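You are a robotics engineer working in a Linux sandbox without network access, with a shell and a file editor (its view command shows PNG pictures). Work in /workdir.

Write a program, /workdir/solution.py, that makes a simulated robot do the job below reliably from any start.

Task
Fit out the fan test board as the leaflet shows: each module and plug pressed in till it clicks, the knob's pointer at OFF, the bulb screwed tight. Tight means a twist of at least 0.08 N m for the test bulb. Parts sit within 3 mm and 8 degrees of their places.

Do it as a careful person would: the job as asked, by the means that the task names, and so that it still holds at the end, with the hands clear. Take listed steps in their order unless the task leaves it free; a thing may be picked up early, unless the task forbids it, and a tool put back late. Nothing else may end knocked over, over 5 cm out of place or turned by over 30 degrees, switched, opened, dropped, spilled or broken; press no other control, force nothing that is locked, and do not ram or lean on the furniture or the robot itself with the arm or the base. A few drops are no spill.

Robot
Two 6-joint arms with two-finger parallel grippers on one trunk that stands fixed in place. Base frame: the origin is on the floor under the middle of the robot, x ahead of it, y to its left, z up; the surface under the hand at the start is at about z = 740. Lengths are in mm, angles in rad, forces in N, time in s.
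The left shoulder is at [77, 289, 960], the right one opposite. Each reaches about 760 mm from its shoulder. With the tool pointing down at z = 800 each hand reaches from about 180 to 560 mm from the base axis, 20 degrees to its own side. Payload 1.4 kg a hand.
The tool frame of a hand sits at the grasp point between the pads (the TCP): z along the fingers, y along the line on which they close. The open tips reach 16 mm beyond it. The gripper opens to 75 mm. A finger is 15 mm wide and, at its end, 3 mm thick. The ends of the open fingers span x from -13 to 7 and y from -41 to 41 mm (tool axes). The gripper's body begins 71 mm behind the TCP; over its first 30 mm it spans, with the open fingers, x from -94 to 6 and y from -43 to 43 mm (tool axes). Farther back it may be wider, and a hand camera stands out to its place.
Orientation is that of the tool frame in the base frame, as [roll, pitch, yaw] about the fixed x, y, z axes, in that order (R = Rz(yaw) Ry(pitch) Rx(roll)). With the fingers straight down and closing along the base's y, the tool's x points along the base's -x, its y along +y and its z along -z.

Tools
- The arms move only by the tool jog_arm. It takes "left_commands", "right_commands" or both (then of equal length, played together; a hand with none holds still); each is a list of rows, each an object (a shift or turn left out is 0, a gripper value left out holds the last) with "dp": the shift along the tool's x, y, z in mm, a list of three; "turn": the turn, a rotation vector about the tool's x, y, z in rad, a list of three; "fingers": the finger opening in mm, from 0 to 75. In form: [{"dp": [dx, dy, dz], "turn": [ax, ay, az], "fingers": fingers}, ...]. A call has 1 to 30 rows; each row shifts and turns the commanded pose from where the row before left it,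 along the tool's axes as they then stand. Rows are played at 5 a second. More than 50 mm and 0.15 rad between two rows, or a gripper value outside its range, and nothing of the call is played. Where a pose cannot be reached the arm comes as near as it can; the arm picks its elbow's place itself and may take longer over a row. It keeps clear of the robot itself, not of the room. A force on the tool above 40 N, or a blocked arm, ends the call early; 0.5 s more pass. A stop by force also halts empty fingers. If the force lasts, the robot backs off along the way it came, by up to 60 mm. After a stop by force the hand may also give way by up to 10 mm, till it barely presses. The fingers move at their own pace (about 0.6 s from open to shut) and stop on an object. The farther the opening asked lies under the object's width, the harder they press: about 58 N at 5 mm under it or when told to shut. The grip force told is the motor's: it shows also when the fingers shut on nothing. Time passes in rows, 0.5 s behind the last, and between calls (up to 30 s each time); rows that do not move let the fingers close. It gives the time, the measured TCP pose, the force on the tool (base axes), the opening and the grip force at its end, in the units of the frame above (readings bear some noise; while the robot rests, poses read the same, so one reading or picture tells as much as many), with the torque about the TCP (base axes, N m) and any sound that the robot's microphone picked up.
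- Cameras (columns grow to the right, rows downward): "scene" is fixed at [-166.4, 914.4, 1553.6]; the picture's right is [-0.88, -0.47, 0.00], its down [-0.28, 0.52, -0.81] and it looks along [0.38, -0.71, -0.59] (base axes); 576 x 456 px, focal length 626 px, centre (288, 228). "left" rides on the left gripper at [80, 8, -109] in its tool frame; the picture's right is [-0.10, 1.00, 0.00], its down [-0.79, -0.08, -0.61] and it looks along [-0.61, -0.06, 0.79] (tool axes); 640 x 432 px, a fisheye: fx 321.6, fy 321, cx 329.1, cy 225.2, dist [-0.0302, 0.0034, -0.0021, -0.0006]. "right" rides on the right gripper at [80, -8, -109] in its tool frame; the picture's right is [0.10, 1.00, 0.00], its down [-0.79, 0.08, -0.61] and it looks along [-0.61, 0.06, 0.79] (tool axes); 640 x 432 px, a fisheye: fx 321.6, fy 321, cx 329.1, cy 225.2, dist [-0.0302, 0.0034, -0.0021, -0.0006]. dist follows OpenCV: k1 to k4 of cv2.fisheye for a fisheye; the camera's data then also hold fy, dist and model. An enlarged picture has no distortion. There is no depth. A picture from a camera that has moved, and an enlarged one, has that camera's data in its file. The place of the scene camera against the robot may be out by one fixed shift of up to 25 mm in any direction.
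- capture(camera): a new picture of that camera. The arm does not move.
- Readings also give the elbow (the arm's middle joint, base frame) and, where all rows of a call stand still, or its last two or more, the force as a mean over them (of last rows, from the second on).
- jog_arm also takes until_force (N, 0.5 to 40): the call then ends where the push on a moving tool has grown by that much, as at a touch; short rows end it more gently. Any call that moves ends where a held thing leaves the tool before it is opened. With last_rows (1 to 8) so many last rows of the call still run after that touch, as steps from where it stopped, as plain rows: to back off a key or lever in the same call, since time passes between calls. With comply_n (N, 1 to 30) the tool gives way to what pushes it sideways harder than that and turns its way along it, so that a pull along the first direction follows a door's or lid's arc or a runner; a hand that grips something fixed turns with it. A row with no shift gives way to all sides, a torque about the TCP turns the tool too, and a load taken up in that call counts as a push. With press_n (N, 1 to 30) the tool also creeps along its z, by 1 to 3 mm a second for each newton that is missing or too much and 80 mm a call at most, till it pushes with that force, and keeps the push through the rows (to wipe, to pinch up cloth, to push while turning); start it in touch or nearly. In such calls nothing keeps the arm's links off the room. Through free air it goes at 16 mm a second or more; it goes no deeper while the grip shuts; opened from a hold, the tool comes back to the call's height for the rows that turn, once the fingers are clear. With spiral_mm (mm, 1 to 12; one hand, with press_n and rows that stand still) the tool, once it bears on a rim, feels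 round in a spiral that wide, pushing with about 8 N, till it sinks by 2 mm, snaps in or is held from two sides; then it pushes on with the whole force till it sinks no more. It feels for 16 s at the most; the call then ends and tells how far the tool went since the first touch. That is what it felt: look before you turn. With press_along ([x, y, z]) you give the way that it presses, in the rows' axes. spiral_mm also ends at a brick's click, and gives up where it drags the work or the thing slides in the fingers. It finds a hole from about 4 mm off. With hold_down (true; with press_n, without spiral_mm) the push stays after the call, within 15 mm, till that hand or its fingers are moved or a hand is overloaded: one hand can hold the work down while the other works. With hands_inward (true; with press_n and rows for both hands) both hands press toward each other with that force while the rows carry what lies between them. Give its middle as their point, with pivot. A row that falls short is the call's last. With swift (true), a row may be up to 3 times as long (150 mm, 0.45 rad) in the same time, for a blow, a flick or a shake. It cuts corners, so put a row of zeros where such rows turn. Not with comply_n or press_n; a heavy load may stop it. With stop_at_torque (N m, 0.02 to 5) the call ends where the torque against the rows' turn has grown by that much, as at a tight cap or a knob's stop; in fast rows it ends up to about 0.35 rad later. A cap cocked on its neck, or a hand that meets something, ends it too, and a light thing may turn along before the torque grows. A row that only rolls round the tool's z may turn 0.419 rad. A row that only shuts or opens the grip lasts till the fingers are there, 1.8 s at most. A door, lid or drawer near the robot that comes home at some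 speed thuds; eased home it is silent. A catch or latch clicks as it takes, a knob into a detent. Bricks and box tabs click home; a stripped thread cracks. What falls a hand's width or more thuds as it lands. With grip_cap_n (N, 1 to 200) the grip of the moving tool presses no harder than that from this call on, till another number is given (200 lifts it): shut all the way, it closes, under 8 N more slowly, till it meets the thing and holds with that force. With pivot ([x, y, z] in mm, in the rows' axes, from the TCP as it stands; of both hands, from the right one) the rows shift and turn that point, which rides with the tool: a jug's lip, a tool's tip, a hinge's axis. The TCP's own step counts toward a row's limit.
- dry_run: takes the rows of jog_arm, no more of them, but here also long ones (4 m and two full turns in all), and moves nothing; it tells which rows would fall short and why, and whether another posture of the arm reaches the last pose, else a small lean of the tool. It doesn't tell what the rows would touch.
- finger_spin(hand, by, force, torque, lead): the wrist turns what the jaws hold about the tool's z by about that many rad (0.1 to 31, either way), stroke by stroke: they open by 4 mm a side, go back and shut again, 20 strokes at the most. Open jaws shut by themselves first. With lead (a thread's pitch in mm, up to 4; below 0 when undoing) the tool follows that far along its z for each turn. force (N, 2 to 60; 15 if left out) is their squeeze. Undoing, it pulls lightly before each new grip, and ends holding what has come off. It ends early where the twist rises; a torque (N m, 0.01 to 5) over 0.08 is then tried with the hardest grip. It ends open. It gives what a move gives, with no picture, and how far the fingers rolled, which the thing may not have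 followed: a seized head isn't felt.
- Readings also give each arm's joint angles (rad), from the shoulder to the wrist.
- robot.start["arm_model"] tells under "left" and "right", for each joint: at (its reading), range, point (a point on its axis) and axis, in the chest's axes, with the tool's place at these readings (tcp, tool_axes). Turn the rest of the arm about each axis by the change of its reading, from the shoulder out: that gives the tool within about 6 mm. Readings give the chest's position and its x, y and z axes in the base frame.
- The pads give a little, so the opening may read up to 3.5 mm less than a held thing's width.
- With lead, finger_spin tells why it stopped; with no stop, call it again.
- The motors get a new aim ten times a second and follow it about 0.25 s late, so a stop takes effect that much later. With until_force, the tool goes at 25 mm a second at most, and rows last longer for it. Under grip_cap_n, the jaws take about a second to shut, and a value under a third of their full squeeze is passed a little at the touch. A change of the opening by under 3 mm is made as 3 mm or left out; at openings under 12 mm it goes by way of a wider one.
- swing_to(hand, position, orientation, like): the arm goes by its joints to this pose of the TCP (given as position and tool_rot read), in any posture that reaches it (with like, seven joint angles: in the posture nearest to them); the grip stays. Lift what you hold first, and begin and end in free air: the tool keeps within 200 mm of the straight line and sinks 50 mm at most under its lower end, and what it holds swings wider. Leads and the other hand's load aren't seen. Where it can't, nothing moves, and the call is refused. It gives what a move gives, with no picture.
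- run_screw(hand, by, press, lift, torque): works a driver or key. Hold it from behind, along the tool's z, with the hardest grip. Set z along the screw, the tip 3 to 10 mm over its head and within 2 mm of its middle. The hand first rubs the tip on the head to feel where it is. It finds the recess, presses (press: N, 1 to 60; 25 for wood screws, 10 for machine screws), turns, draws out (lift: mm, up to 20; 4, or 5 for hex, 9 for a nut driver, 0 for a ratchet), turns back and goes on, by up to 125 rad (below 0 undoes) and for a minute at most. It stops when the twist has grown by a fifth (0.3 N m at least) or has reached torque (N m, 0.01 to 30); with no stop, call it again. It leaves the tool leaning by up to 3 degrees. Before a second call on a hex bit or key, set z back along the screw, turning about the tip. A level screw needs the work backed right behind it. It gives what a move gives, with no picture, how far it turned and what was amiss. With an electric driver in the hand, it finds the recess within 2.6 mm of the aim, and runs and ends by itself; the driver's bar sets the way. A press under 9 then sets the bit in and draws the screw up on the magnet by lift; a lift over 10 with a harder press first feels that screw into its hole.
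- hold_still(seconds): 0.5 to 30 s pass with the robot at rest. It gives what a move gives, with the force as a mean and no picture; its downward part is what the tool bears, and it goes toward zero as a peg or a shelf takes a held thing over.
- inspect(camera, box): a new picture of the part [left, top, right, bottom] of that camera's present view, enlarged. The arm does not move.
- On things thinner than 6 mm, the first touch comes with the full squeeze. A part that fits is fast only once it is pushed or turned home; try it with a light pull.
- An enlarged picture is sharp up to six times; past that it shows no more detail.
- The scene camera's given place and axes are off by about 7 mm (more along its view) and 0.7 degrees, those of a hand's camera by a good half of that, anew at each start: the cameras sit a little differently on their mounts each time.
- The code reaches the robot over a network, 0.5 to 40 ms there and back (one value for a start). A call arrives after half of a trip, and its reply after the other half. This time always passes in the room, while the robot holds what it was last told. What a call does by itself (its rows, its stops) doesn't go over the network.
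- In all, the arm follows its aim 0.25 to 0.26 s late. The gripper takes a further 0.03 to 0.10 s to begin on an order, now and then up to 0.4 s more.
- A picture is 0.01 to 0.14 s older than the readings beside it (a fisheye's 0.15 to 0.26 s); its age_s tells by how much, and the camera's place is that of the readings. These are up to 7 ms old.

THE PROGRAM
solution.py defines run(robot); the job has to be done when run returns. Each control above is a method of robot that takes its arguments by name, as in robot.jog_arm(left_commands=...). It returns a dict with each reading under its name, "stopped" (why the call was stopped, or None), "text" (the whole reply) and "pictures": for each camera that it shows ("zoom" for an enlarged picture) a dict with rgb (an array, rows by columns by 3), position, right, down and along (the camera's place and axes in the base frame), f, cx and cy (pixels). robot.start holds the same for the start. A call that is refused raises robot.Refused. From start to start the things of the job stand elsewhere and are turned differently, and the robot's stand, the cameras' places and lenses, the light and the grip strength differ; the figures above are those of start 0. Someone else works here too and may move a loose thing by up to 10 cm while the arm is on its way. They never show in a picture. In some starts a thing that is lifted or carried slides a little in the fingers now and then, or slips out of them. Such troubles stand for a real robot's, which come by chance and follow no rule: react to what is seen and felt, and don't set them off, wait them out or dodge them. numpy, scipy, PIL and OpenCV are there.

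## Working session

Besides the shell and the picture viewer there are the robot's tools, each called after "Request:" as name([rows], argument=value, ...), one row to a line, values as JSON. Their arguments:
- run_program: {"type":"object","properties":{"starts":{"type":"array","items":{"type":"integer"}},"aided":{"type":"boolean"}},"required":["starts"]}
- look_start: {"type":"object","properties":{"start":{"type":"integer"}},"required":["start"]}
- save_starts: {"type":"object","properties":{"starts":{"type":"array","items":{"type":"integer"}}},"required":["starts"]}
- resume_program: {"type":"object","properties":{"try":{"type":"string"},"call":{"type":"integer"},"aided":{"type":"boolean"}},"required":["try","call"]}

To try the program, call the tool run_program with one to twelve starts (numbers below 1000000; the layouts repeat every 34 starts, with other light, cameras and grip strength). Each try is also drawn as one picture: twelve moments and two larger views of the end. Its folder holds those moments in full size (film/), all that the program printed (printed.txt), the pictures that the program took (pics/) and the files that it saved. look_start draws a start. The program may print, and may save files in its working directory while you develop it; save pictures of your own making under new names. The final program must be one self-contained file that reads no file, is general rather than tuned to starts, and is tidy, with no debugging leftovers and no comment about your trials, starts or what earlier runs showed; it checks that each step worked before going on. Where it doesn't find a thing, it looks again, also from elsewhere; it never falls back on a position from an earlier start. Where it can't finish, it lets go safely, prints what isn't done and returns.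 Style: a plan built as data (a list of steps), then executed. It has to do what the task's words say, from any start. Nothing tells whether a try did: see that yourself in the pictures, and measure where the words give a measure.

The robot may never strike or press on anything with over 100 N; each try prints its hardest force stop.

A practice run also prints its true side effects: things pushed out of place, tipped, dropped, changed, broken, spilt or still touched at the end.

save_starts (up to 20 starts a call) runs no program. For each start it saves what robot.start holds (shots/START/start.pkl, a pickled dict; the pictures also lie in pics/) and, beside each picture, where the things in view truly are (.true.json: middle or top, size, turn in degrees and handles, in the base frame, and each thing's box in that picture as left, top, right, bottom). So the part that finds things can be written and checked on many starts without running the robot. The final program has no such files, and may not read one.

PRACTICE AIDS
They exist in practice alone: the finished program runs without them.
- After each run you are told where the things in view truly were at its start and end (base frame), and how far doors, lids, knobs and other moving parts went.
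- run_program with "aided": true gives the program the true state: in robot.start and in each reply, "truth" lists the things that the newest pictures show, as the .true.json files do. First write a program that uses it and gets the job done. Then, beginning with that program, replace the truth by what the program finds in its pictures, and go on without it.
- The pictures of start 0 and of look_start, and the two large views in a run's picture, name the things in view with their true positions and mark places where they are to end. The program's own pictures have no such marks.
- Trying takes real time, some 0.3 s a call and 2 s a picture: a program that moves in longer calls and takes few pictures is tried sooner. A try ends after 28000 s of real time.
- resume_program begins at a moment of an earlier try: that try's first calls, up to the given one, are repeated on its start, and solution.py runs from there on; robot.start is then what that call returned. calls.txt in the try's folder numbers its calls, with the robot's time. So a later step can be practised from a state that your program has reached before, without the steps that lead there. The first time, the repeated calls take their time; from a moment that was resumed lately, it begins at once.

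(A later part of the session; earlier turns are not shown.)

```bash
cd /workdir && cat src/55_grasp.py src/60_cell.py src/65_plan.py src/70_sight.py
```

```text
# ---------------------------------------------------------------- ways to hold a part

Grasps = namedtuple("Grasps", "tools widths costs")
CAP_HOLDS = [(23.6, 5), (25.0, 5), (26.4, 5), (13, 4)]

# For each kind: the (height, finger depth) pairs at which it may be held, the firmest first, and the y of its side faces.
HOLDS = {"bulb holder": ([(37, 7), (37, 5), (21.5, 3)], 0), "bulb": ([(49.5, 8), (49.5, 5)], 0),
         "fuse carrier": ([(24, 6), (24, 2.5)], 0), "knob": ([(11.5, 7), (12, 4)], 0),
         "capacitor": ([(41, 6), (41, 3.5), (33, 5)], 0), "neon tester": ([(28, 7), (28, 3.5)], 0),
         "three-pin plug": ([(29, 7), (29, 4)], -6)}


@cache
def grasps(kind):
    """Tool poses in the part's frame, by the bearing of the fingers' line (rows), with widths and costs."""
    shape, (holds, side_y) = SHAPES[kind], HOLDS.get(kind, (CAP_HOLDS, 0))
    count = 24 if kind in ROUND or kind == "bulb holder" else 4
    bearing, tilt, choice = grid(np.arange(count) * 2 * np.pi / count, np.radians(np.arange(-172.5, 181, 7.5)), range(len(holds))).T
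    height, depth = np.array(holds)[choice.astype(int)].T
    across = rz(bearing)[..., 1]
    line = np.arange(-45, 45.1, 0.5)
    centres = np.c_[np.zeros_like(height), side_y * across[:, 0] ** 2, height]
    lines = {tuple(key) for key in np.c_[centres, across]}
    spans = {key: line[shape.distance(key[:3] + np.outer(line, key[3:])) < 0.05][[0, -1]] for key in lines}
    low, high = np.array([spans[tuple(key)] for key in np.c_[centres, across]]).T
    tools = pointing(centres + across * (low + high)[:, None] / 2, bearing, tilt) @ shift(z=depth - 16)
    free = clearance(*hand_balls(tools, high - low + 5, 1), [Thing(kind, np.eye(4))], 3) > 0
    useful = (abs(tilt) < 1.2) | (np.round(np.degrees(tilt) / 7.5) % 2 == 0)
    costs = np.where(free & useful & (high - low < 62), 0.12 * choice + 0.5 * (depth < 4), np.inf)
    return Grasps(tools.reshape(count, -1, 4, 4), (high - low).reshape(count, -1), costs.reshape(count, -1))


def steady(part):
    """Poses over the origin in which a part may be set down for a new grip."""
    if part.kind == "capacitor":
        lying = rests("capacitor")[1]
        roll = heading(lying[2, :2]) - heading(part.pose[2, :2])
        return lying @ frame(rz(roll + np.radians([0, -30, 30])))
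    poses = np.array(rests(part.kind))
    upright = (poses[:, 2, 2] > 0.99) & (part.kind not in ("fuse carrier", "neon tester"))
    sideways = (abs(poses[:, 2, 2]) < 0.35) & (part.kind != "bulb") & (part.pose[2, 2] < 0.9 or not upright.any())
    return poses[upright | sideways]


# ---------------------------------------------------------------- both arms in the room

SIGHT = unit(np.array([-0.3, 0, 0.95]))


class Cell:
    """The two arms, what they hold and what stands round them."""

    def __init__(self, robot):
        self.arms = [Arm(robot, hand) for hand in SIDES]
        self.board, self.fixed, self.parts, self.fitted = np.eye(4), [], [], []
        self.last_seen = None
        self.rng = np.random.default_rng(0)

    def other(self, arm):
        return self.arms[arm is self.arms[0]]

    def forget(self, part):
        self.parts.remove(part)
        self.last_seen = part.middle

    def balls(self, arm, q, gap=None):
        centres, radii = arm_balls(arm.model, q, arm.gap if gap is None else gap)
        if arm.part:
            corners = arm.part.shape.corners[::1 + len(arm.part.shape.corners) // 40]
            centres = np.concatenate([centres, apply(arm.model.tool(q) @ arm.held, corners)], -2)
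            radii = np.r_[radii, np.zeros(len(corners))]
        return centres, radii

    def room(self, arm, q, gap=None):
        """How near the arm comes to anything, at each of the joint angles q."""
        balls, other = self.balls(arm, q, gap), self.other(arm)
        return np.minimum(clearance(*balls, [t for t in self.fixed + self.parts if t is not arm.part]),
                          apart(*balls, *self.balls(other, other.q)) - 12)

    def travel(self, arm, goal, fingers=None):
        """Takes the arm to the joint angles goal, on a way that keeps clear of everything."""
        gap = arm.gap if fingers is None else max(fingers, arm.gap)
        ends = np.array([arm.q, goal])
        tight, tools = self.room(arm, ends, gap), arm.model.tool(ends)

        def passable(growth, a, b):
            q = np.linspace(a, b, 3 + int(abs(b - a).max() / 0.035))
            away = cdist(arm.model.tool(q)[:, :3, 3], tools[:, :3, 3]) + 150 * cdist(q, ends)
            return (self.room(arm, q, gap) > np.minimum((tight - 1 + growth * away).min(1), 22)).all()

        lifts = np.array([shift(z=up) @ T @ shift(z=-back) for T in tools for up, back in grid([0, 30, 70, 120, 180], [0, 50])[1:]])
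        hubs = arm.model.joints(pointing(self.rng.uniform([250, -150, 950], [480, 330, 1060], (40, 3)) * [1, arm.side, 1],
                                         self.rng.uniform(-1.5, 1.5, 40), self.rng.uniform(0, 0.7, 40)))
        nodes = np.vstack([arm.model.joints(lifts), hubs, ends + [0.2, 0, 0, 0, 0, 0]])
        nodes = nodes[np.isfinite(nodes).all(1)]
        nodes = np.vstack([ends, nodes[self.room(arm, nodes, gap) > min(8, *tight)]])
        way = next(filter(None, (lazy_route(nodes, partial(passable, growth)) for growth in (0.12, 0.05, 0))), None)
        if way is None:
            raise Trouble("no clear way")
        for node in nodes[way[1:]]:
            arm.follow(np.linspace(arm.q, node, 12), 180, fingers)

    def park(self, arm):
        home = np.radians([-7 * (arm.side > 0), -14, 107, 76, 90, 0])
        if abs(arm.q - home).max() > 0.05:
            self.travel(arm, home)
            arm.anchor()

    def outlooks(self, arm, target, distances):
        """Joint angles, clear of everything, from which the arm's camera sees the target past the fingers."""
        yaw, tilt, distance = grid(np.radians(np.arange(-165, 180, 15)), np.radians(np.arange(-30, 61, 10)), distances).T
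        q = arm.model.joints(pointing(target, yaw, tilt) @ frame(p=-np.outer(distance, SIGHT) - arm.model.mount[:3, 3]))
        q = q[q[:, 2] > 0.65]
        return q[self.room(arm, q) > 25]


# ---------------------------------------------------------------- choosing grips

Seat = namedtuple("Seat", "pose depth")
Move = namedtuple("Move", "cost arm grip width goal seated")
REGRIP = 3.0


def grip_costs(cell, arm, part, tools, widths, rise, seated, slack=0.0):
    """How awkward it is for the arm to come straight down from rise mm above to each of the tool poses."""
    costs = np.full(tools.shape[:-2], np.inf)
    lean, roll = np.arccos(np.clip(-tools[..., 2, 2], -1, 1)), abs(tools[..., 2, 1])
    index = np.nonzero((lean < 1.25 + 0.05 * slack) & (roll < 0.36) & np.isfinite(widths))
    q, above = arm.model.joints(np.array([tools[index], shift(z=rise) @ tools[index]]))
    spare = np.minimum(np.minimum(q, above) - JOINT_LOW, JOINT_HIGH - np.maximum(q, above))
    good = spare.min(1) > 0.04 - 0.012 * slack
    index, q, spare = tuple(k[good] for k in index), q[good], spare[good]
    things = [t for t in cell.fixed + cell.parts if t is not part]
    for chunk in np.array_split(np.arange(len(q)), 1 + len(q) // 1500):
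        where = tuple(k[chunk] for k in index)
        centres, radii = arm_balls(arm.model, q[chunk], np.broadcast_to(widths, costs.shape)[where] + (4 if seated else 8))
        fingers = clearance(centres[:, radii == 0], 0, things, 8)
        sideways = clearance(centres[:, radii == 0] + 5 * UP, 0, things, 8)
        body = clearance(centres[:, radii > 0], radii[radii > 0], things, 20)
        cost = (0.9 * lean[where] ** 2 + 4 * roll[where] ** 2 + 0.6 * np.exp(-spare[chunk] / 0.15).sum(1)
                + 1.5 * np.exp(-sideways / 2.5) + 1.2 * np.exp(-body / 7))
        costs[where] = np.where((fingers + slack > 1.5) & (body + slack > 3), cost, np.inf)
    return costs


def free_spots(cell, part, count=7):
    """Places on the table, spread out, with room for a part and the fingers."""
    places = apply(cell.board, at(grid(np.arange(-300, 301, 15), np.arange(-225, 60, 15)), TABLE - PLATE + 16))
    others = [t for t in cell.fixed + cell.parts if t is not part and t.kind != "table"]
    room = clearance(places[:, None], part.shape.radius, others, 45)
    merit = np.where(room > 6, room - 0.25 * np.maximum(340 - places[:, 0], 0) - 0.06 * abs(places[:, 1]), -np.inf)
    chosen = []
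    while len(chosen) < count and np.isfinite(merit.max()):
        chosen.append(places[merit.argmax()] * [1, 1, 0] + TABLE * UP)
        merit[norm(places[:, :2] - chosen[-1][:2]) < 70] = -np.inf
    return np.array(chosen)


def next_move(cell, part, seat, shunned=()):
    """The best way to take a part to its seat, or else to a place from which it can be taken there."""
    tools, widths, costs = grasps(part.kind)
    count, order = len(tools), LOOKS[part.kind][1] or len(tools)
    widths = np.where(np.isfinite(costs), widths, np.inf)
    picks, ends, twins = [], [], []
    for arm in cell.arms:
        picks.append(costs + grip_costs(cell, arm, part, part.pose @ tools, widths, 45, False))
        for other, grip in shunned:
            picks[-1] += (other is arm) * 2 * np.exp(-norm(twist_of(inv(grip) @ tools)[..., 3:]) / 0.3)
        direct = grip_costs(cell, arm, part, seat.pose @ tools, widths, seat.depth + 22, True)
        alike = np.array([np.roll(direct, -k * count // order, 0) for k in range(order)])
        ends.append(alike.min(0))
        twins.append(alike.argmin(0))
    picks, ends = np.array(picks), np.array(ends)
    a, *g = best = np.unravel_index(np.argmin(picks + ends), picks.shape)
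    g = tuple(g)
    move = Move((picks + ends)[best], cell.arms[a], tools[g], widths[g], seat.pose @ frame(rz(twins[a][g] * 2 * np.pi / order)), True)
    if move.cost < REGRIP + 1.2 or np.isinf(picks).all():
        return move
    yaws = rz(np.arange(12) * np.pi / 6)
    places = np.array([frame(yaws, spot) @ rest for spot in free_spots(cell, part) for rest in steady(part)]).reshape(-1, 4, 4)
    for hops in (1, 2):
        used = np.isfinite(picks) | np.isfinite(ends) if hops == 1 else np.isfinite([costs, costs]) & (costs < 0.1)
        used |= np.isfinite(picks) | np.isfinite(ends)
        there = np.full((len(places),) + picks.shape, np.inf, np.float32)
        for a, arm in enumerate(cell.arms):
            there[:, a, used[a]] = grip_costs(cell, arm, part, places[:, None] @ tools[used[a]], widths[used[a]], 45, False)
        onward = ends
        for _ in range(hops):
            left = (there + costs + onward).min((1, 2, 3)) + REGRIP
            totals = there + left[:, None, None, None]
            onward = np.minimum(ends, totals.min(0))
        p, a, *g = best = np.unravel_index(np.argmin(totals + picks), totals.shape)
        if (totals + picks)[best] < move.cost:
            move = Move((totals + picks)[best], cell.arms[a], tools[tuple(g)], widths[tuple(g)], places[p], False)
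        if np.isfinite(move.cost):
            break
    return move


# The leaflet's order: each part's kind, its place on the board, how high its foot ends above the plate, and how deep it goes in.
Step = namedtuple("Step", "kind x y z depth")
PLAN = [Step("bulb holder", -104, 35, -16, 16), Step("capacitor socket", -24, 35, -16, 16),
        Step("two-pin socket", 52, 35, -16, 16), Step("three-pin socket", 116, 35, -16, 16),
        Step("main switch", -116, -35, -16, 16), Step("fuse base", -80, -35, -16, 16), Step("pilot lamp", -44, -35, -16, 16),
        Step("rocker switch", -4, -35, -16, 16), Step("rocker switch", 27, -35, -16, 16), Step("rocker switch", 58, -35, -16, 16),
        Step("fan regulator", 116, -35, -16, 16),
        Step("bulb", -104, 35, 14, 16),
        Step("fuse carrier", -80, -35, -2, 13), Step("knob", 116, -35, 11.5, 10.5),
        Step("capacitor", -43, 35, -1, 12), Step("capacitor", -5, 35, -1, 12),
        Step("neon tester", 52, 35, -5.2, 16.2), Step("three-pin plug", 116, 35, -5.3, 16.3)]


# ---------------------------------------------------------------- looking closely

def look(cell, arm, points):
    """A view of the points that knows what may hide them."""
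    view, other = arm.shoot(points), cell.other(arm)
    view.covers = ([(t, 0.4) for t in cell.parts] + finger_covers(other.tool, other.gap, 3)
                   + [(t, -3.5 if t.kind in RACKS else -0.6) for t in cell.fixed if t.kind == "board" or t.kind in RACKS])
    return view


def surroundings(part, margin):
    return part.middle + grid([-1, 1], [-1, 1], [-1, 1]) * (0.6 * part.shape.radius + margin)


def register(cell, view):
    """Moves a view to where the board and its modules show it to be, and gives that motion."""
    A = adjoint(inv(view.camera) @ cell.board)
    box, modules = next(t for t in cell.fixed if t.kind == "board"), [t for t in cell.fitted if t.kind not in LOOSE]
    fit = fit_shape([view], BOARD, cell.board, A.T @ stiffness(1.5, 0.3) @ A, 3.5, box, 900, modules)
    motion = cell.board @ inv(fit.pose) if fit.score > 0.35 else np.eye(4)
    trace("reg %.2f" % fit.score, deg6(offset(view.camera, motion @ view.camera)))  #dev
    view.move(motion)
    return motion


def locate(cell, arm, part):
    """Measures a part that lies under the hand; one that isn't there is forgotten."""
    view = look(cell, arm, surroundings(part, 22))
    fit = fit_shape([view], part.shape, part.pose, level_prior(part.shape, part.pose, (5, 5, 1.2), (3, 3, 8)), 7, but=part)
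    if fit.score < 0.6:
        pose = slide(view, part.shape, part.pose[None], 18)[1][0]
        fit = max(fit, fit_shape([view], part.shape, pose, level_prior(part.shape, pose, (4, 4, 1.2), (3, 3, 12)), 5, but=part),
                  key=lambda fit: fit.score)
    trace("locate %.2f shown %.2f" % (fit.score, fit.shown), deg6(offset(part.pose, fit.pose)))  #dev
    if fit.score < 0.45:
        cell.forget(part)
        raise Trouble(f"the {part.kind} isn't where it was")
    part.pose = best_turn([view], part.kind, fit.pose, level_prior(part.shape, fit.pose, (3, 3, 1), (3, 3, 8)), part).pose


def fit_held(arm, views, tool, turns):
    """Measures where the part sits in the fingers, which may have let it slide; with turns, also how it is turned."""
    part = arm.part
    A = adjoint(shift(z=-11) @ arm.held)
    spread = np.linalg.inv(A.T @ stiffness((3, 0.8, 3), (1.2, 5, 1.2)) @ A)
    spread[5, 5] += 0.03 * (part.kind in ROUND)
    prior = np.linalg.inv(spread)
    fit = fit_shape(views, part.shape, tool @ arm.held, prior, 3.5, but=part)
    if fit.score < 0.58:
        slips = [shift(x, 0, z + 11) @ frame(ry(a)) @ shift(z=-11) for x, z, a in grid([-6, 0, 6], [0, 7], [-0.25, 0, 0.25])]
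        fit = max([fit] + [fit_shape(views, part.shape, tool @ slip @ arm.held, prior, 5, but=part, most=120) for slip in slips],
                  key=lambda fit: fit.score)
    if turns:
        fit = best_turn(views, part.kind, fit.pose, prior, part)
    trace("held %.2f shown %.2f" % (fit.score, fit.shown), deg6(offset(arm.held, inv(tool) @ fit.pose)))  #dev
    if fit.score < 0.4:
        raise Trouble(f"the {part.kind} isn't seen in the fingers")
    arm.held, part.pose = inv(tool) @ fit.pose, fit.pose


def sight(cell, arm, watching):
    """Measures the held part against the board, and gives its pose in the frame of the tool as that reads."""
    part = arm.part
    views = [look(cell, eye, surroundings(part, 45)) for eye in [arm, cell.other(arm)][:1 + watching]]
    tool = register(cell, views[0]) @ arm.tool
    part.pose = tool @ arm.held
    if watching:
        register(cell, views[1])
    fit_held(arm, views, tool, watching)
    return inv(arm.tool) @ part.pose


def watch(cell, arm):
    """Sets the other hand's camera where it sees the held part's foot from another side, if it can."""
    watcher, part = cell.other(arm), arm.part
    foot = part.shape.corners[part.shape.corners[:, 2] < 0.1]
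    foot = apply(part.pose, foot[::1 + len(foot) // 8] - UP)
    target = foot.mean(0)
    q = cell.outlooks(watcher, target, [190, 260, 340])
    eyes = (watcher.model.tool(q) @ watcher.model.mount)[:, :3, 3]
    covers = finger_covers(arm.tool, arm.gap, 3) + [(t, 0.4) for t in cell.parts]
    centres, radii = cell.balls(arm, arm.q)
    rays, own = unit(eyes - target), unit(apply(arm.tool, arm.model.mount[:3, 3]) - target)
    merit = norm(np.cross(rays, own)) - norm(eyes - target) / 400 - 0.4 * abs(rays[:, 2] - 0.4) - 0.1 * abs(q - watcher.q).max(1)
    for k, eye in enumerate(eyes):
        free = (cdist(np.linspace(target, eye, 12), centres[radii > 0]) - radii[radii > 0]).min() > 5
        merit[k] += 2 * free * unhidden(np.vstack([foot, foot - 14 * UP * (part.pose[2, 3] > PLATE + 26)]), eye, covers).mean()
    for k in np.argsort(-merit)[:3]:
        with suppress(Trouble):
            cell.travel(watcher, q[k], 0)
            trace("watch %.2f" % merit[k], rays[k], own, norm(eyes[k] - target))  #dev
            return True
    return False
```

```bash
cd /workdir && cat src/75_hands.py dev/t_log.py dev/t_x5.py dev/t_x3.py
```

```text
# ---------------------------------------------------------------- taking, laying down and pressing in

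def opening(cell, arm, part, tool, width):
    """The opening at which the fingers have most room between a part and its neighbours."""
    gaps = np.minimum(width + np.arange(4, 17, 2), 75)
    centres, radii = hand_balls(np.repeat(tool[None], len(gaps), 0), gaps, arm.side)
    room = clearance(centres[:, radii == 0] + 4 * UP, 0, [t for t in cell.fixed + cell.parts if t is not part], 9)
    return gaps[np.minimum(room, (gaps - width) / 2).argmax()]


def approach(cell, part, plan):
    """Hovers over a part and measures it, till the move that plan makes for it suits where it lies."""
    for _ in range(4):
        move, before = plan(part), part.pose
        if np.isinf(move.cost):
            raise Trouble(f"no way to take the {part.kind}")
        arm, tool = move.arm, part.pose @ move.grip
        trace(part.kind, arm.hand, "cost %.1f" % move.cost, desc(tool), ">", desc(move.goal @ move.grip), move.seated)  #dev
        cell.park(cell.other(arm))
        cell.travel(arm, arm.reach(shift(z=45) @ tool), opening(cell, arm, part, tool, move.width))
        locate(cell, arm, part)
        change = offset(tool, part.pose @ move.grip)
        if norm(change[:3]) < 7 and norm(change[3:]) < 0.1:
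            return move
    raise Trouble(f"the {part.kind} can't be made out")


def pick(cell, part, move):
    """Grips the part under the hand, lifts it and measures how it sits."""
    arm, tool = move.arm, part.pose @ move.grip
    room = (arm.gap - move.width) / 2
    above = shift(z=min(part.shape.radius, 16)) @ tool
    arm.glide(above)
    arm.settle(above, mm=(0.3 * room, 0.3 * room, 4), degrees=(2, 2, 2), tries=3)
    arm.glide(tool, 35)
    arm.settle(tool, mm=(1.3, 1.3, 1), degrees=(2.5, 2.5, 2.5), tries=3)
    trace("at grip", deg6(offset(tool, arm.tool)), arm.gap, move.width)  #dev
    arm.grip(max(move.width - 12, 0))
    if not -5 < arm.gap - move.width < 2.5:
        arm.grip(min(move.width + 2 * room, 75))
        raise Trouble(f"the fingers missed the {part.kind}")
    arm.part, arm.held, arm.source = part, inv(arm.tool) @ part.pose, part.pose
    arm.glide(shift(z=45) @ arm.tool)
    fit_held(arm, [look(cell, arm, surroundings(part, 15))], arm.tool, False)


def release(cell, arm):
    part, arm.part = arm.part, None
    arm.grip(min(opening(cell, arm, part, arm.tool, arm.gap + 1.5), arm.gap + 11))


def withdraw(cell, arm):
    """Lifts the hand, as nearly straight up as it can reach."""
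    ways = [shift(z=up) @ arm.tool @ shift(z=-back) for up, back in ((45, 0), (32, 0), (22, 15), (10, 30), (0, 35))]
    arm.glide(next((way for way in ways if np.isfinite(arm.model.joints(way)).all()), arm.tool))


def put_down(cell, arm, goal):
    """Sets the held part down at the pose goal and lets go."""
    part = arm.part
    cell.travel(arm, arm.reach(shift(z=30) @ goal @ inv(arm.held)))
    fit_held(arm, [look(cell, arm, surroundings(part, 15))], arm.tool, False)
    arm.glide(shift(z=6) @ goal @ inv(arm.held))
    arm.settle(shift(z=6) @ goal, arm.held, mm=(2.5, 2.5, 3), degrees=(1, 1, 3), tries=2)
    for _ in range(3):
        height = part.pose[2, 3]
        arm.glide(shift(z=goal[2, 3] - 4 - height) @ arm.tool, 30)
        if height - part.pose[2, 3] < 1.5 or part.pose[2, 3] < goal[2, 3] + 0.3:
            break
    trace("put", deg6(offset(goal, part.pose)))  #dev
    pose = shift(*(part.pose - goal)[:2, 3]) @ goal
    release(cell, arm)
    part.pose = pose
    withdraw(cell, arm)


def seat_for(cell, arm, seat):
    """Of the part's poses in its seat that look alike, the one that best suits the grip that it is in."""
    goals = seat.pose @ frame(rz(np.linspace(0, 2 * np.pi, LOOKS[arm.part.kind][1] or 24, endpoint=False)))
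    tools = goals @ inv(arm.held)
    costs = grip_costs(cell, arm, arm.part, tools, np.full(len(goals), arm.gap), seat.depth + 20, True, slack=2.5)
    if np.isinf(costs).all():
        raise Trouble(f"the {arm.part.kind} can't be seated in this grip")
    return goals[np.argmin(costs + 0.2 * norm(turn_of(tools[:, :3, :3] @ arm.tool[:3, :3].T)))]


def press(arm, pose, aim, force):
    """Leans on the held part, which is at pose, straight down with force N."""
    command = arm.pushing(arm.reach(pose @ inv(aim)), force, aim[:3, 3])
    arm.send([(arm.command + command) / 2, command, command])


def land(arm, rim, aim):
    """Lets the held part down by the shoulder alone, which keeps it on its line, and tells whether it went in."""
    arm.nudge(np.eye(6)[1] * ((arm.tool @ aim - rim)[2, 3] + 2.5) / -arm.slopes(aim[:3, 3])[2, 1])
    trace("landed", deg6(offset(rim, arm.tool @ aim)))  #dev
    for force in (7, 13):
        press(arm, shift(z=-1) @ arm.tool @ aim, aim, force)
        trace("leaned", deg6(offset(rim, arm.tool @ aim)))  #dev
        if (rim - arm.tool @ aim)[2, 3] > 2.5:
            return True
    return False


def enter(cell, arm, seat):
    """Lines the held part up over its seat and starts it in; gives its goal and its pose in the tool's frame."""
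    part, watching, misses = arm.part, False, 0
    for _ in range(24):
        goal = seat_for(cell, arm, seat)
        rim = shift(z=seat.depth) @ goal
        off = offset(part.pose, rim)
        if norm(off[:2]) > 15 or norm(off[3:]) > 0.2:
            cell.park(cell.other(arm))
            cell.travel(arm, arm.reach(shift(z=20) @ rim @ inv(arm.held)))
            watching = False
        if not watching and (part.kind == "capacitor" or misses > 1):
            watching = watch(cell, arm)
        aim = sight(cell, arm, watching)
        sweep = arm.slopes(aim[:3, 3])[:3, 1]
        low = shift(*(4 * sweep / sweep[2])) @ rim
        off = offset(part.pose, low)
        trace("seen", deg6(-off))  #dev
        if norm(off[:2]) > 15 or norm(off[3:]) > 0.2:
            continue
        if norm(off[:2]) > 5 or norm(off[3:]) > 0.08:
            arm.glide(shift(z=max(-off[2], 3)) @ low @ inv(aim), 40)
        if norm(off[:3]) > 4 or norm(off[3:]) > 0.05:
            arm.glide(low @ inv(aim), 40)
        before = arm.tool @ aim
        worst = arm.settle(low, aim, (0.3, 0.3, 2.2), (1.5, 1.5, 0.6), 4, sweep[:2] / sweep[2])
        trace("settled %.1f" % worst, deg6(offset(low, arm.tool @ aim)))  #dev
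        if norm(off[:3]) > 4 or norm(off[3:]) > 0.05 or norm(offset(before, arm.tool @ aim)[:2]) > 1.2 or worst > 1.7:
            continue
        if land(arm, rim, aim):
            return goal, aim
        misses += 1
        arm.send([arm.holding(arm.q)])
        sight(cell, arm, watching)  #dev
        trace("missed", deg6(offset(rim, part.pose)))  #dev
        arm.glide(shift(z=6) @ arm.tool, 35)
        if misses == 6:
            break
    raise Trouble(f"the {part.kind} won't enter")


def height_in_seat(cell, arm, part, goal):
    """How far a part that is in its seat stands above its goal."""
    view = look(cell, arm, surroundings(part, 45))
    register(cell, view)
    prior = stiffness((0.3, 0.3, 4), (0.7, 0.7, 1))
    fit = max((fit_shape([view], part.shape, shift(z=z) @ goal, prior, 2, but=part) for z in (0, 3, 6, 9, 12)), key=lambda fit: fit.score)
    trace("in seat %.2f shown %.2f" % (fit.score, fit.shown), deg6(offset(goal, fit.pose)))  #dev
    if fit.score < 0.35:
        raise Trouble(f"the {part.kind} isn't seen in its seat")
    return (fit.pose - goal)[2, 3]


def insert(cell, arm, seat):
    """Presses the held part into its seat till it clicks, lets go and checks that it is home."""
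    part = arm.part
    arm.heard.clear()
    goal, aim = enter(cell, arm, seat)
    arm.glide(goal @ inv(aim), 35)
    for force in (12, 19, 24, 29, 34):
        if not arm.heard:
            press(arm, goal, aim, force)
            trace("F", force, deg6(offset(goal, arm.tool @ aim)), arm.reply[arm.hand + "_wrist_force"], arm.heard)  #dev
    press(arm, goal, aim, 0)
    height_in_seat(cell, arm, part, goal)
    release(cell, arm)
    part.pose = goal
    cell.fitted.append(part)
    cell.park(cell.other(arm))
    withdraw(cell, arm)




import pickle,time,os
np.set_printoptions(precision=2,suppress=True,linewidth=170)
LOG={'shots':[],'calls':[],'notes':[]}
def show6(T): return np.r_[T[:3,3],np.degrees(turn_of(T[:3,:3]))]
def deg6(x): return np.r_[x[:3],np.degrees(x[3:])]
_shoot=Arm.shoot;_note=Arm.note;TAG=[''];NOW=[0]
def trace(*a): print('%4.0f'%NOW[0],*a,flush=True)
def desc(T):
    z=T[:3,2];return '%d@%d%s'%(np.degrees(np.arccos(min(1,-z[2]))),np.degrees(heading(z)) if z[2]>-.999 else np.degrees(heading(-T[:3,0])),'h' if T[2,0]>.05 else '')
def shoot(arm,pts):
    v=_shoot(arm,pts);LOG['shots'].append(dict(hand=arm.hand,q=arm.q,gap=arm.gap,tag=TAG[0],f=v.f,cx=v.middle[0]+.5,cy=v.middle[1]+.5,time=NOW[0],call=len(LOG['calls']),view=v,
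        parts=[(t.kind,t.pose) for t in CELL[0].parts] if CELL else [],part=CELL[0].parts.index(arm.part) if arm.part else None));return v
CELL=[]
def note(arm,reply,idle=False):
    _note(arm,reply,idle);NOW[0]=reply['time_s']
    LOG['calls'].append(dict(hand=arm.hand,tag=TAG[0],cmd=arm.command,q=arm.q,reply={k:v for k,v in reply.items() if k not in('pictures','truth')}))
Arm.shoot=shoot;Arm.note=note
def cached(robot):
    import glob
    for f in glob.glob('/workdir/tmp/found*.pkl'):
        k=f.split('found')[1][:-4]
        if os.getcwd().endswith('start'+k): break
    b,R,F,E,A=pickle.load(open(f,'rb'));c=Cell(robot);c.board=b;CELL.append(c)
    for a in c.arms:a.model=Calibration(a.side,E[a.hand])
    c.fixed=furniture(b)+[Thing(n,p,RACKS[n][1]) for n,p in R];c.parts=[Thing(n,p) for n,p in F];LOG['errors']=E;LOG['board']=b
    return c
def run(robot):
    try: main(robot)
    finally:
        for s in LOG['shots']: s['camera']=s.pop('view').camera
        pickle.dump(LOG,open('log.pkl','wb'));print('cpu',time.process_time())


def stroke(arm,axis,angle,force,drop=0,speed=50):
    T=arm.tool;path=shift(*axis)@frame(rz(np.linspace(0,angle,12)),np.outer(np.linspace(0,-drop,12),UP))@shift(*-axis)@T
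    arm.follow(arm.reach(path),speed,force=force)
    return deg6(offset(path[-1],arm.tool))
def bulb(cell,seat):
    part=[p for p in cell.parts if p.kind=='bulb'][0];arm=cell.arms[0]
    # get it to the left arm with a good grip
    tools,widths,costs=grasps('bulb');widths=np.where(np.isfinite(costs),widths,np.inf)
    best=None
    for a in cell.arms:
        d=grip_costs(cell,a,part,seat.pose@tools,widths,seat.depth+22,True)+costs
        sweep=np.max([np.roll(d,k,0) for k in range(5)],0);pk=grip_costs(cell,a,part,part.pose@tools,widths,45,False)
        tot=sweep.min(0)+pk.min(0);j=tot.argmin();trace(a.hand,'sweep',sweep.min(),'tot',tot.min())
        if best is None or tot[j]<best[0]: best=(tot[j],a,pk[:,j].argmin(),sweep[:,j].argmin(),j)
    c,arm,i,k,j=best;goal=seat.pose@frame(rz((k-i)*np.pi/12))
    move=approach(cell,part,lambda p:Move(c,arm,tools[i,j],widths[i,j],goal,True))
    arm.grip(arm.gap,grip_cap_n=15)
    pick(cell,part,move);trace('grip force',arm.reply[arm.hand+'_finger_force'],arm.gap)
    global seat_for
    old=seat_for;start=seat.pose@tools[k,j]
    def seat_for(cell,arm,seat):
        goals=seat.pose@frame(rz(np.arange(72)*np.pi/36));return goals[np.argmin(norm(turn_of((goals@inv(arm.held))[:,:3,:3]@start[:3,:3].T)))]
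    try: goal,aim=enter(cell,arm,seat)
    finally: seat_for=old
    axis=seat.pose[:3,3]*[1,1,0]
    for f in (7,7,9):
        press(arm,shift(z=-3)@arm.tool@aim,aim,f);trace('down',deg6(offset(goal,arm.tool@aim)),arm.heard)
    arm.send([arm.holding(arm.q)]*2);sight(cell,arm,False);h=(part.pose-goal)[2,3];trace('stands',deg6(offset(goal,part.pose)))
    for n in range(16):
        if n==1: arm.grip(30,grip_cap_n=6)
        off=stroke(arm,axis,-1.05,4,.5);r=arm.reply
        trace('stroke',n,off,'F',r[arm.hand+'_wrist_force'],'T',r[arm.hand+'_torque'],'grip',r[arm.hand+'_finger_force'],arm.gap,arm.heard)
        if n==0: sight(cell,arm,False);trace('stands',deg6(offset(goal,part.pose)))
        arm.part=None;arm.grip(56);part.pose=shift(z=h)@goal
        T=shift(z=h)@start;stroke(arm,axis,1.05,0,0,90);arm.settle(T,mm=(1,1,1.5),degrees=(2,2,4),tries=2)
        h=height_in_seat(cell,arm,part,shift(z=-3)@goal)-3;part.pose=shift(z=h)@goal;trace('h %.2f'%h)
        arm.grip(30)
    arm.grip(56,grip_cap_n=200);cell.fitted.append(part);withdraw(cell,arm)
def main(robot):
    cell=cached(robot)
    for a in cell.arms: a.anchor()
    for n in ((0,11) if os.getcwd().endswith('0') else (3,17,1,14)):
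        step=PLAN[n]
        seat=Seat(cell.board@shift(step.x,step.y,step.z),step.depth);trace('=====',n,step.kind)
        if n==11: bulb(cell,seat);continue
        try:
            for hop in range(4):
                part=min((p for p in cell.parts if p.kind==step.kind and p not in cell.fitted),key=lambda p:norm(p.middle-[380,-200,750]))
                move=approach(cell,part,lambda p:next_move(cell,p,seat));pick(cell,part,move)
                if move.seated: insert(cell,move.arm,seat);break
                put_down(cell,move.arm,move.goal)
        except Trouble as e:
            trace('TROUBLE',e)
            for a in cell.arms:
                if a.part:
                    withdraw(cell,a)
                    try: put_down(cell,a,a.source)
                    except Trouble as e: trace('TROUBLE',e);return
            if n<11: return
    for a in cell.arms: cell.park(a)
    trace('done',len(cell.fitted))


def main(robot):
    cell=cached(robot)
    for a in cell.arms: a.anchor(a.holding(a.q))
    for n,step in enumerate(PLAN):
        if step.kind=='bulb': continue
        seat=Seat(cell.board@shift(step.x,step.y,step.z),step.depth);trace('=====',n,step.kind)
        try:
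            for hop in range(4):
                part=min((p for p in cell.parts if p.kind==step.kind and p not in cell.fitted),key=lambda p:norm(p.middle-[380,0,750]))
                move=approach(cell,part,lambda p:next_move(cell,p,seat));pick(cell,part,move)
                if move.seated: insert(cell,move.arm,seat);break
                put_down(cell,move.arm,move.goal)
        except Trouble as e:
            trace('TROUBLE',e)
            for a in cell.arms:
                if a.part:
                    withdraw(cell,a)
                    try: put_down(cell,a,a.source)
                    except Trouble as e: trace('TROUBLE',e);return
            if n<11: return
    for a in cell.arms: cell.park(a)
    trace('done',len(cell.fitted))
```

```bash
cd /workdir && cat dev/t_survey.py dev/n1.py dev/d3.py dev/g1.py dev/fake.py dev/lib.py dev/v2.py
```

```text
import pickle,time
LOG={'shots':[],'moves':[]}
_shoot=Arm.shoot;_follow=Arm.follow;TAG=['']
def shoot(arm,pts):
    s=_shoot(arm,pts);LOG['shots'].append(dict(hand=s.hand,q=s.q,play=s.play,gap=s.gap,tag=TAG[0],f=s.picture['f'],cx=s.picture['cx'],cy=s.picture['cy']));return s
def follow(arm,path,speed,fingers=None):
    _follow(arm,path,speed,fingers);LOG['moves'].append((arm.hand,path[0],path[-2],path[-1],arm.q,speed))
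Arm.shoot=shoot;Arm.follow=follow

def ortho(view, low, high, z, step):
    X, Y = np.meshgrid(np.arange(low[0], high[0], step), np.arange(low[1], high[1], step), indexing="ij")
    uv = view.pixels(np.stack([X, Y, np.full_like(X, z)], -1)).astype(np.float32)
    return cv2.remap(view.rgb, uv, None, cv2.INTER_LINEAR)

def find_board(view):
    low, step = np.array([250, -350]), 2.5
    top = ortho(view, low, (850, 400), PLATE, step).min(2).astype(np.float32)
    best = (-1, None)
    for yaw, scale in grid(np.radians(np.arange(-114, -65, 4)), [0.92, 1, 1.08]):
        template = np.zeros((96, 144), np.float32)
        for outline, value in [(PLATE_OUTLINE, 1)] + [(rect(w - 3.6, 40.4, x, y), 0) for x, y, w in WINDOWS]:
            uv = (outline @ rz(yaw)[:2, :2].T * scale / step + [48, 72])[:, ::-1]
            cv2.fillConvexPoly(template, (uv * 8).round().astype(np.int32), value, shift=3)
        match = cv2.matchTemplate(top, template - cv2.GaussianBlur(template, (0, 0), 8), cv2.TM_CCORR)
        _, value, _, (u, v) = cv2.minMaxLoc(match)
        if value > best[0]:
            best = value, frame(rz(yaw), [*(low + step * np.array([v + 48, u + 72])), PLATE])
    return best[1]

def fit_board(view, guess, reach):
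    fits = [fit_shape([view], BOARD, guess @ shift(*d), stiffness(25, 5), 12) for d in grid([-reach, 0, reach], [-reach, 0, reach])]
    return fit_shape([view], BOARD, max(fits, key=lambda f: f.score).pose, stiffness(25, 5), 2, most=600)

def prepare(robot,count=9):
    cell=Cell(robot);left,right=cell.arms
    cell.fixed=[furniture(np.eye(4))[0],Thing('x',np.eye(4),block((150,900),(-900,900),(700,860))),Thing('x',np.eye(4),block((620,900),(-900,900),(700,1050)))]
    cell.park(right);TAG[0]='first'
    cell.travel(left,left.reach(pointing([380, 110, 1020], -0.25, 0.45)), 0)
    v=left.view(left.shoot(grid([330,720],[-220,280],[PLATE])))
    f=fit_board(v,find_board(v),8);board=frame(rz(heading(f.pose[:3,0])),[*f.pose[:2,3],PLATE]);print('board',f.score,board[:3,3].round())
    def setup(pad):
        cell.fixed=furniture(board)+[Thing('x',np.eye(4),block((150,900),(-900,900),(700,820+pad)))]
        for t in cell.fixed[2:5]:t.pad+=pad
    setup(25)
    sightings=[];TAG[0]='cal'
    for arm in cell.arms:
        guess=f.pose if arm is left else board
        cands=np.vstack([cell.outlooks(arm,apply(board,[-X*arm.side,0,0]),[270,340]) for X in (0,70)])
        cands=cands[arm.model.tool(cands)[:,2,2]<-.7]
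        w=np.array([2,1.5,1,1.3,1.5,.8]);chosen=[np.argmin(abs(cands-cands.mean(0))@w)]
        while len(chosen)<count: chosen.append(np.argmax(cdist(cands*w,cands[chosen]*w).min(1)))
        todo=[cands[k] for k in chosen]
        while todo:
            cell.travel(arm,todo.pop(int(np.argmin([abs(c-arm.q).max() for c in todo]))),0)
            s=arm.shoot(apply(board,at(PLATE_OUTLINE*1.05,0)));v=arm.view(s);g=fit_board(v,guess,18)
            if g.score>.55: sightings.append(Sighting(arm.hand,s.q,s.play,inv(v.camera)@g.pose,g.information));guess=g.pose
            else: print('poor',arm.hand,g.score,g.shown)
        if arm is left: cell.park(arm)
    models,board=calibrate(sightings,board)
    for arm in cell.arms: arm.model=models[arm.hand]
    R=np.array([twist_of(inv(board)@models[s.hand].tool(s.q,s.play)@models[s.hand].mount@s.seen) for s in sightings])
    print(len(sightings),'rms',R.std(0)[:3].round(2),np.degrees(R.std(0)[3:]).round(2),board[:3,3].round(1),np.degrees(heading(board[:3,0])).round(1))
    LOG['errors']={h:models[h].errors for h in models};LOG['board']=board;setup(0);cell.board=board
    return cell

def survey(cell):
    x0,y0=cell.board[:2,3];TAG[0]='survey'
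    for arm,ys in ((cell.arms[1],(-30,-220,-410)),(cell.arms[0],(-70,130,320))):
        for x,y in [(x,y) for k,y in enumerate(ys) for x in (-165,10,190)[::1-2*(k%2)]]:
            t=np.array([x0+x,y0+y,TABLE+15]);q=cell.outlooks(arm,t,[320,370])
            if not len(q): print('no view',arm.hand,x,y);continue
            eye=(arm.model.tool(q)@arm.model.mount)[:,:3,3]
            cell.travel(arm,q[np.argmin(norm(eye[:,:2]-t[:2])/200+.3*abs(q-arm.q).max(1))]);arm.shoot(t+at(circle(140),0))
        cell.park(arm)

def run(robot):
    try:
        cell=prepare(robot);survey(cell)
        if 'extra' in globals(): extra(cell)
    finally:
        pickle.dump(LOG,open('log.pkl','wb'));print('cpu',time.process_time())
from dev.g4 import *
@cache
def surface(shape):
    """Points spread over a shape, with their normals."""
    points, normals = [], []
    for hull in shape.hulls:
        near = grid(*[np.arange(a + 0.4, b, 2.6) for a, b in zip(shape.low, shape.high)])
        near = np.vstack([near, shape.corners])
        depth = near @ hull[:, :3].T - hull[:, 3]
        face, depth = hull[depth.argmax(1), :3], depth.max(1)
        on = near - face * depth[:, None]
        keep = (depth > -2.4) & (depth < 0.3) & (shape.distance(on) > -0.15)
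        points.append(on[keep]), normals.append(face[keep])
    points, normals = np.vstack(points), np.vstack(normals)
    index = np.unique(np.c_[points / 2.4, normals].round(), axis=0, return_index=True)[1]
    return np.float32(points[index]), np.float32(normals[index])

def pinch(part, tools):
    points, normals = surface(part.shape)
    back = np.float32(inv(tools) @ part.pose)
    x, y, z = (back[:, k, :3] @ points.T + back[:, k, 3:] for k in range(3))
    facing = back[:, 1, :3] @ normals.T
    inside = np.minimum(np.minimum(16 - z, 6.5 - x), (x + 6.5 + 0.93 * (16 - z)) * 0.73)
    ends, depths, places = [], [], []
    for s in (1, -1):
        end = np.where(inside > -1.5, s * y, -99).max(1)
        firm = np.minimum(np.minimum(np.minimum(inside, z + 18), 4.5), np.minimum(40 * (s * facing - 0.84), 2 * (s * y - end[:, None]) + 7))
        w = np.maximum(firm - firm.max(1, keepdims=True) + 1, 0)
        ends.append(end), depths.append(firm.max(1)), places.append(np.c_[(w * x).sum(1), (w * z).sum(1)] / w.sum(1)[:, None])
    width = ends[0] + ends[1]
    hold = np.minimum(np.minimum(*depths), 9 - 18 * norm(places[0] - places[1]) / np.maximum(width, 8))
    return (ends[0] - ends[1]) / 2, width, hold

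def evolve(rng, score, seeds, spread, rounds=6, keep=60, brood=12):
    merits = score(seeds)
    for k in range(rounds):
        best = np.argsort(-merits)[:keep]
        young = np.repeat(seeds[best], brood, 0)
        young = young + rng.normal(size=young.shape) * spread * 0.75 ** k
        seeds, merits = np.vstack([seeds[best], young]), np.r_[merits[best], score(young)]
    return seeds[merits.argmax()], merits.max()

def fetch_grip(cell, arm, part, things, detail=False):
    def poses(x):
        return frame(rz(x[:, 3]) @ ry(-x[:, 4]) @ DOWN @ rz(x[:, 5]), part.middle + x[:, :3]) @ shift(z=-12)
    def score(x, full=False):
        tools, merit = poses(x), np.full(len(x), -np.inf)
        ok = np.flatnonzero(np.isfinite(arm.model.joints(tools)).all(1))
        aside, width, hold = pinch(part, tools[ok])
        tools = tools[ok] @ shift(y=np.clip(aside, -40, 40))
        q, above = arm.model.joints(np.array([tools, shift(z=40) @ tools]))
        spare = np.minimum(np.minimum(q, above) - JOINT_LOW, JOINT_HIGH - np.maximum(q, above)).min(1)
        good = (spare > 0) & (hold > -8)
        ok, q, tools, width, hold, spare = (a[good] for a in (ok, q, tools, width, hold, spare))
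        if not len(ok): return merit
        centres, radii = arm_balls(arm.model, q, width + 5)
        fingers = clearance(centres[:, radii == 0], 0, things, 8)
        body = clearance(centres[:, radii > 0], radii[radii > 0], things + [part], 12)
        margins = np.c_[hold - 2, fingers, 0.6 * (body - 1), 60 * spare, (72 - width) / 2]
        merit[ok] = -np.log(np.exp(-1.5 * margins).sum(1)) / 1.5
        return (tools[0], width[0], margins[0]) if full else merit
    n = 9000
    seeds = np.c_[apply(part.pose, surface(part.shape)[0][cell.rng.integers(len(surface(part.shape)[0]), size=n)]) - part.middle,
                  cell.rng.uniform([-np.pi, 0, -np.pi], [np.pi, 1.25, np.pi], (n, 3))]
    bearing = heading(part.middle - [60, 300 * arm.side, 0])
    seeds[:, 3] = bearing + cell.rng.normal(0, 0.8, n); seeds[:, 5] = cell.rng.normal(0, 1.0, n)
    x, merit = evolve(cell.rng, score, seeds, np.array([4, 4, 3, .15, .1, .15]), 8)
    return (merit, *score(x[None], True)) if np.isfinite(merit) else (merit, None, None, None)
def tell(r):
    if r[1] is None: return '-'
    return '%.1f %s roll %.0f w%.0f %s'%(r[0],desc(r[1]),np.degrees(np.arcsin(r[1][2,1])),r[2],r[3].round(1))
if __name__=='__main__':
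  for k in [int(a) for a in sys.argv[1:]]:
    c=cell_for(k);print('==',k,c.board[:2,3].round());hard=[];done=[];P0=[p.pose for p in c.parts]
    for s in PLAN:
        part=[p for p in c.parts if p.kind==s.kind and p not in done][0]
        tools,widths,costs=grasps(part.kind);widths=np.where(np.isfinite(costs),widths,np.inf)
        if not sum(np.isfinite(grip_costs(c,a,part,part.pose@tools,widths,45,False)).sum() for a in c.arms):
            t=time.time();late=max((fetch_grip(c,a,part,[t for t in c.fixed+c.parts if t is not part]) for a in c.arms),key=lambda r:r[0])
            print(' ',part.kind[:11],apply(inv(c.board),part.middle)[:2].round(),tell(late),'%.1fs'%(time.time()-t))
            if late[0]<1.2: print('       bare:',tell(max((fetch_grip(c,a,part,c.fixed) for a in c.arms),key=lambda r:r[0])))
        part.pose=c.board@shift(s.x,s.y,s.z);done.append(part)
from dev.d1 import *
ALL=[k for k in SHAPES]+['rocker switch']*2+['capacitor']
plate=np.c_[grid(np.arange(-120,140,20),[-3,3]),np.zeros(26)]
def sample(v,P):
    ok=v.shows(P);uv=v.pixels(P[ok]).round().astype(int);return v.rgb[uv[:,1],uv[:,0]].astype(float)
def loadw(k,run='011'):
    L,V,C,S=load(k,run);hands=[s.hand for s,t in S if t=='survey'];ch=[s.hand for s,t in S if t=='cal']
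    W={h:np.median(np.vstack([sample(v,apply(L['board'],plate)) for v,g in zip(C,ch) if g==h]),0) for h in SIDES}
    for v,h in zip(V,hands): v.white=np.float32(W[h]/W[h].mean())
    return L,V
def align(k,F,board):
    T=truth(k);R=rz(heading(board[:3,0])+np.pi/2);d=[]
    for t in F:
        c=[t.middle-R@m for n,m,j in T if n==t.kind]
        if c:d.append(min(c,key=norm))
    return frame(R,np.median(d,0)*[1,1,0])
def report(k,F,board,lim=.55):
    out=[];T=truth(k);A=align(k,F,board)
    for t in F:
        c=[(norm(apply(A,m)-t.middle),m,j) for n,m,j in T if n==t.kind]
        if not c:
            if t.merit<lim: out.append('%s %.2f %s'%(t.kind,t.merit,t.middle.round()))
            continue
        d,m,j=min(c,key=lambda x:x[0]);o=LOOKS[t.kind][1]
        dy=(np.degrees(heading((inv(A)@t.pose)[:3,0]))-j['yaw']+180/o)%(360/o)-180/o if o and j['tilt']==0 else 0
        if d>4 or abs(dy)>4 or t.merit<lim: out.append('%s m%.2f d%.1f dy%.0f'%(t.kind,t.merit,d,dy))
    miss=list(ALL)
    for t in F: miss.remove(t.kind)
    return '; '.join(out)+(' MISSING '+str(miss) if miss else '')
if __name__=='__main__':
    for k in (0,1,5,6,7,8,9,10,12,15,18):
        L,V=loadw(k);t=time.time();b=L['board'];R=find_racks(V,b);F=find_parts(V,ALL,b,furniture(b)+R)
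        print(k,'%.1fs'%(time.time()-t),report(k,F,b))
        pickle.dump((b,[(t.kind,t.pose) for t in R],[(t.kind,t.pose) for t in F],L['errors'],align(k,F,b)),open(f'tmp/found{k}.pkl','wb'))
from dev.fake import *
def cell_for(k):
    b,R,F,E,A=pickle.load(open(f'/workdir/tmp/found{k}.pkl','rb'));c=Cell(Fake(k));c.board=b
    for a in c.arms:a.model=Calibration(a.side,E[a.hand])
    c.fixed=furniture(b)+[Thing(n,p,RACKS[n][1]) for n,p in R];c.parts=[Thing(n,p) for n,p in F];return c
def desc(T):
    z=T[:3,2];return '%d@%d%s'%(np.degrees(np.arccos(-z[2])),np.degrees(heading(z)) if z[2]>-.999 else np.degrees(heading(-T[:3,0])),'h' if T[2,0]>.05 else '')
if __name__=='__main__':
  for k in [int(a) for a in sys.argv[1:]]:
    c=cell_for(k);done=[];t=time.time();out=[]
    for s in PLAN:
        seat=Seat(c.board@shift(s.x,s.y,s.z),s.depth);o=s.kind[:9]+':'
        part=min((p for p in c.parts if p.kind==s.kind and p not in done),key=lambda p:next_move(c,p,seat).cost if s.kind in('rocker switch','capacitor') else 0)
        for hop in range(4):
            m=next_move(c,part,seat)
            if np.isinf(m.cost): o+=' FAIL';break
            o+=' %s%.1f[%s>%s]'%(m.arm.hand[0].upper(),m.cost,desc(part.pose@m.grip),desc(m.goal@m.grip));part.pose=m.goal
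            if m.seated:break
        part.pose=seat.pose;done.append(part);out.append(o)
    print(k,c.board[:2,3].round(),'%.0fs'%(time.time()-t),' | '.join(out))
from dev.lib import *
class Fake:
    """kinematic stand-in: joints go exactly where told"""
    def __init__(s,k):
        s.start=pickle.load(open(f'shots/{k}/start.pkl','rb'));s.q={h:np.delete(np.array(s.start[h+'_joint angles']),2) for h in SIDES};s.gap={h:75 for h in SIDES};s.t=0
    def reply(s):
        r={'stopped':None,'text':''}
        for h in SIDES:
            T=chain(SIDES[h],s.q[h])[0];r.update({h+'_joint angles':np.insert(s.q[h],2,0),h+'_position':T[:3,3],h+'_tool_rot':Rotation.from_matrix(T[:3,:3]).as_euler('xyz'),h+'_grip_width':s.gap[h]})
        return r
    def jog_arm(s,**k):
        for h in SIDES:
            for row in k.get(h+'_commands',[]):
                assert norm(np.array(row['dp']))<50 and norm(np.array(row['turn']))<.15
                s.q[h]=angles(SIDES[h],chain(SIDES[h],s.q[h])[0]@twist(np.r_[row['dp'],row['turn']]));s.gap[h]=row.get('fingers',s.gap[h]);s.t+=.2
        s.t+=.55;return s.reply()
    def inspect(s,**k): return {'pictures':{'zoom':s.start['pictures']['scene']}}
import sys,glob,pickle,json,time,os
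sys.path.insert(0,'/workdir'); sys.path.insert(0,'/workdir/dev')
for _f in sorted(glob.glob('/workdir/src/[0-9]*.py')):
    exec(compile(open(_f).read(),_f,'exec'))
from mont import mont
np.set_printoptions(precision=2,suppress=True,linewidth=170)
def campose(p):
    u,_,v=np.linalg.svd(np.c_[p['right'],p['down'],p['along']]);return frame(u@v,p['position'])
def draw(view,items,gamma=0.7,scale=1,crop=None):
    im=(255*(view.rgb[...,::-1]/255.)**gamma).astype(np.uint8)
    if scale!=1: im=cv2.resize(im,None,fx=scale,fy=scale,interpolation=cv2.INTER_CUBIC)
    im=np.ascontiguousarray(im);allp=[]
    for it in items:
        shape,pose=it[:2];col=it[2] if len(it)>2 else (0,0,255)
        idx,_=shape.seen_from(apply(inv(pose),view.camera[:3,3]))
        P=apply(pose,shape.points[idx]);ok=view.shows(P,but=it[3] if len(it)>3 else None)
        uv=(view.pixels(P)+.5)*scale-.5;allp.append(uv)
        for (u,v),o in zip(uv,ok):
            if o: cv2.circle(im,(int(round(u*8)),int(round(v*8))),6,col,-1,cv2.LINE_AA,3)
    if crop:
        uv=np.vstack(allp);c=(uv.min(0)+uv.max(0))/2;r=(uv.max(0)-uv.min(0)).max()*.6
        M=np.array([[crop/2/r,0,crop/2-c[0]*crop/2/r],[0,crop/2/r,crop/2-c[1]*crop/2/r]])
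        im=cv2.warpAffine(im,M,(crop,crop),flags=cv2.INTER_AREA)
    return im
def show6(T): return np.r_[T[:3,3],np.degrees(turn_of(T[:3,:3]))]
def load_shots(run):
    L=pickle.load(open(run+'/log.pkl','rb'));files=sorted(glob.glob(run+'/pics/*_zoom.png'),key=lambda f:int(f.split('/')[-1].split('_')[0]))
    out=[]
    for m,f in zip(L['shots'],files):
        j=json.load(open(f[:-3]+'json'));j['rgb']=np.ascontiguousarray(cv2.imread(f)[...,::-1]);j.update(f=m['f'],cx=m['cx'],cy=m['cy'])
        out.append((Shot(j,m['hand'],m['q'],m['play'],m['gap']),m['tag']))
    return L,out
def mkview(models,s,covers=()):
    T=models[s.hand].tool(s.q)
    v=View(s.picture,T@models[s.hand].mount,finger_covers(T,s.gap,1.0),(1,1,1));v.covers=list(covers);return v
Shot=namedtuple("Shot","picture hand q play gap")
from dev.v1 import *
L=load_run(sys.argv[1]);kind=sys.argv[2];ims=[];S=int(os.environ.get('S',520));R=float(os.environ.get('R',55))
for t in sys.argv[3:]:
  for n,m in enumerate(L['shots']):
    if abs(m['time']-float(t))<.6:
        v,m=getview(L,n);things=[Thing(*p) for p in m['parts']];part=max([p for p in things if p.kind.startswith(kind) and (kind!='bulb' or p.kind=='bulb')],key=lambda p:p.middle[2]);v.covers=[(p,.4) for p in things]
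        f=fit_shape([v],part.shape,part.pose,stiffness(3,4),3,but=part)
        uv=v.pixels(apply(f.pose,part.shape.centre));r=R*v.f/norm(part.middle-v.eye);M=np.array([[S/2/r,0,S/2-uv[0]*S/2/r],[0,S/2/r,S/2-uv[1]*S/2/r]])
        ims+=[np.ascontiguousarray(cv2.warpAffine(x,M,(S,S),flags=cv2.INTER_CUBIC)[::-1,::-1]) for x in (draw(v,[]),draw(v,[(part.shape,f.pose,(0,0,255),part)]))];print(n,m['hand'],v.size,'%.2f'%f.score)
mont(ims,'tmp/m.png',4)
```

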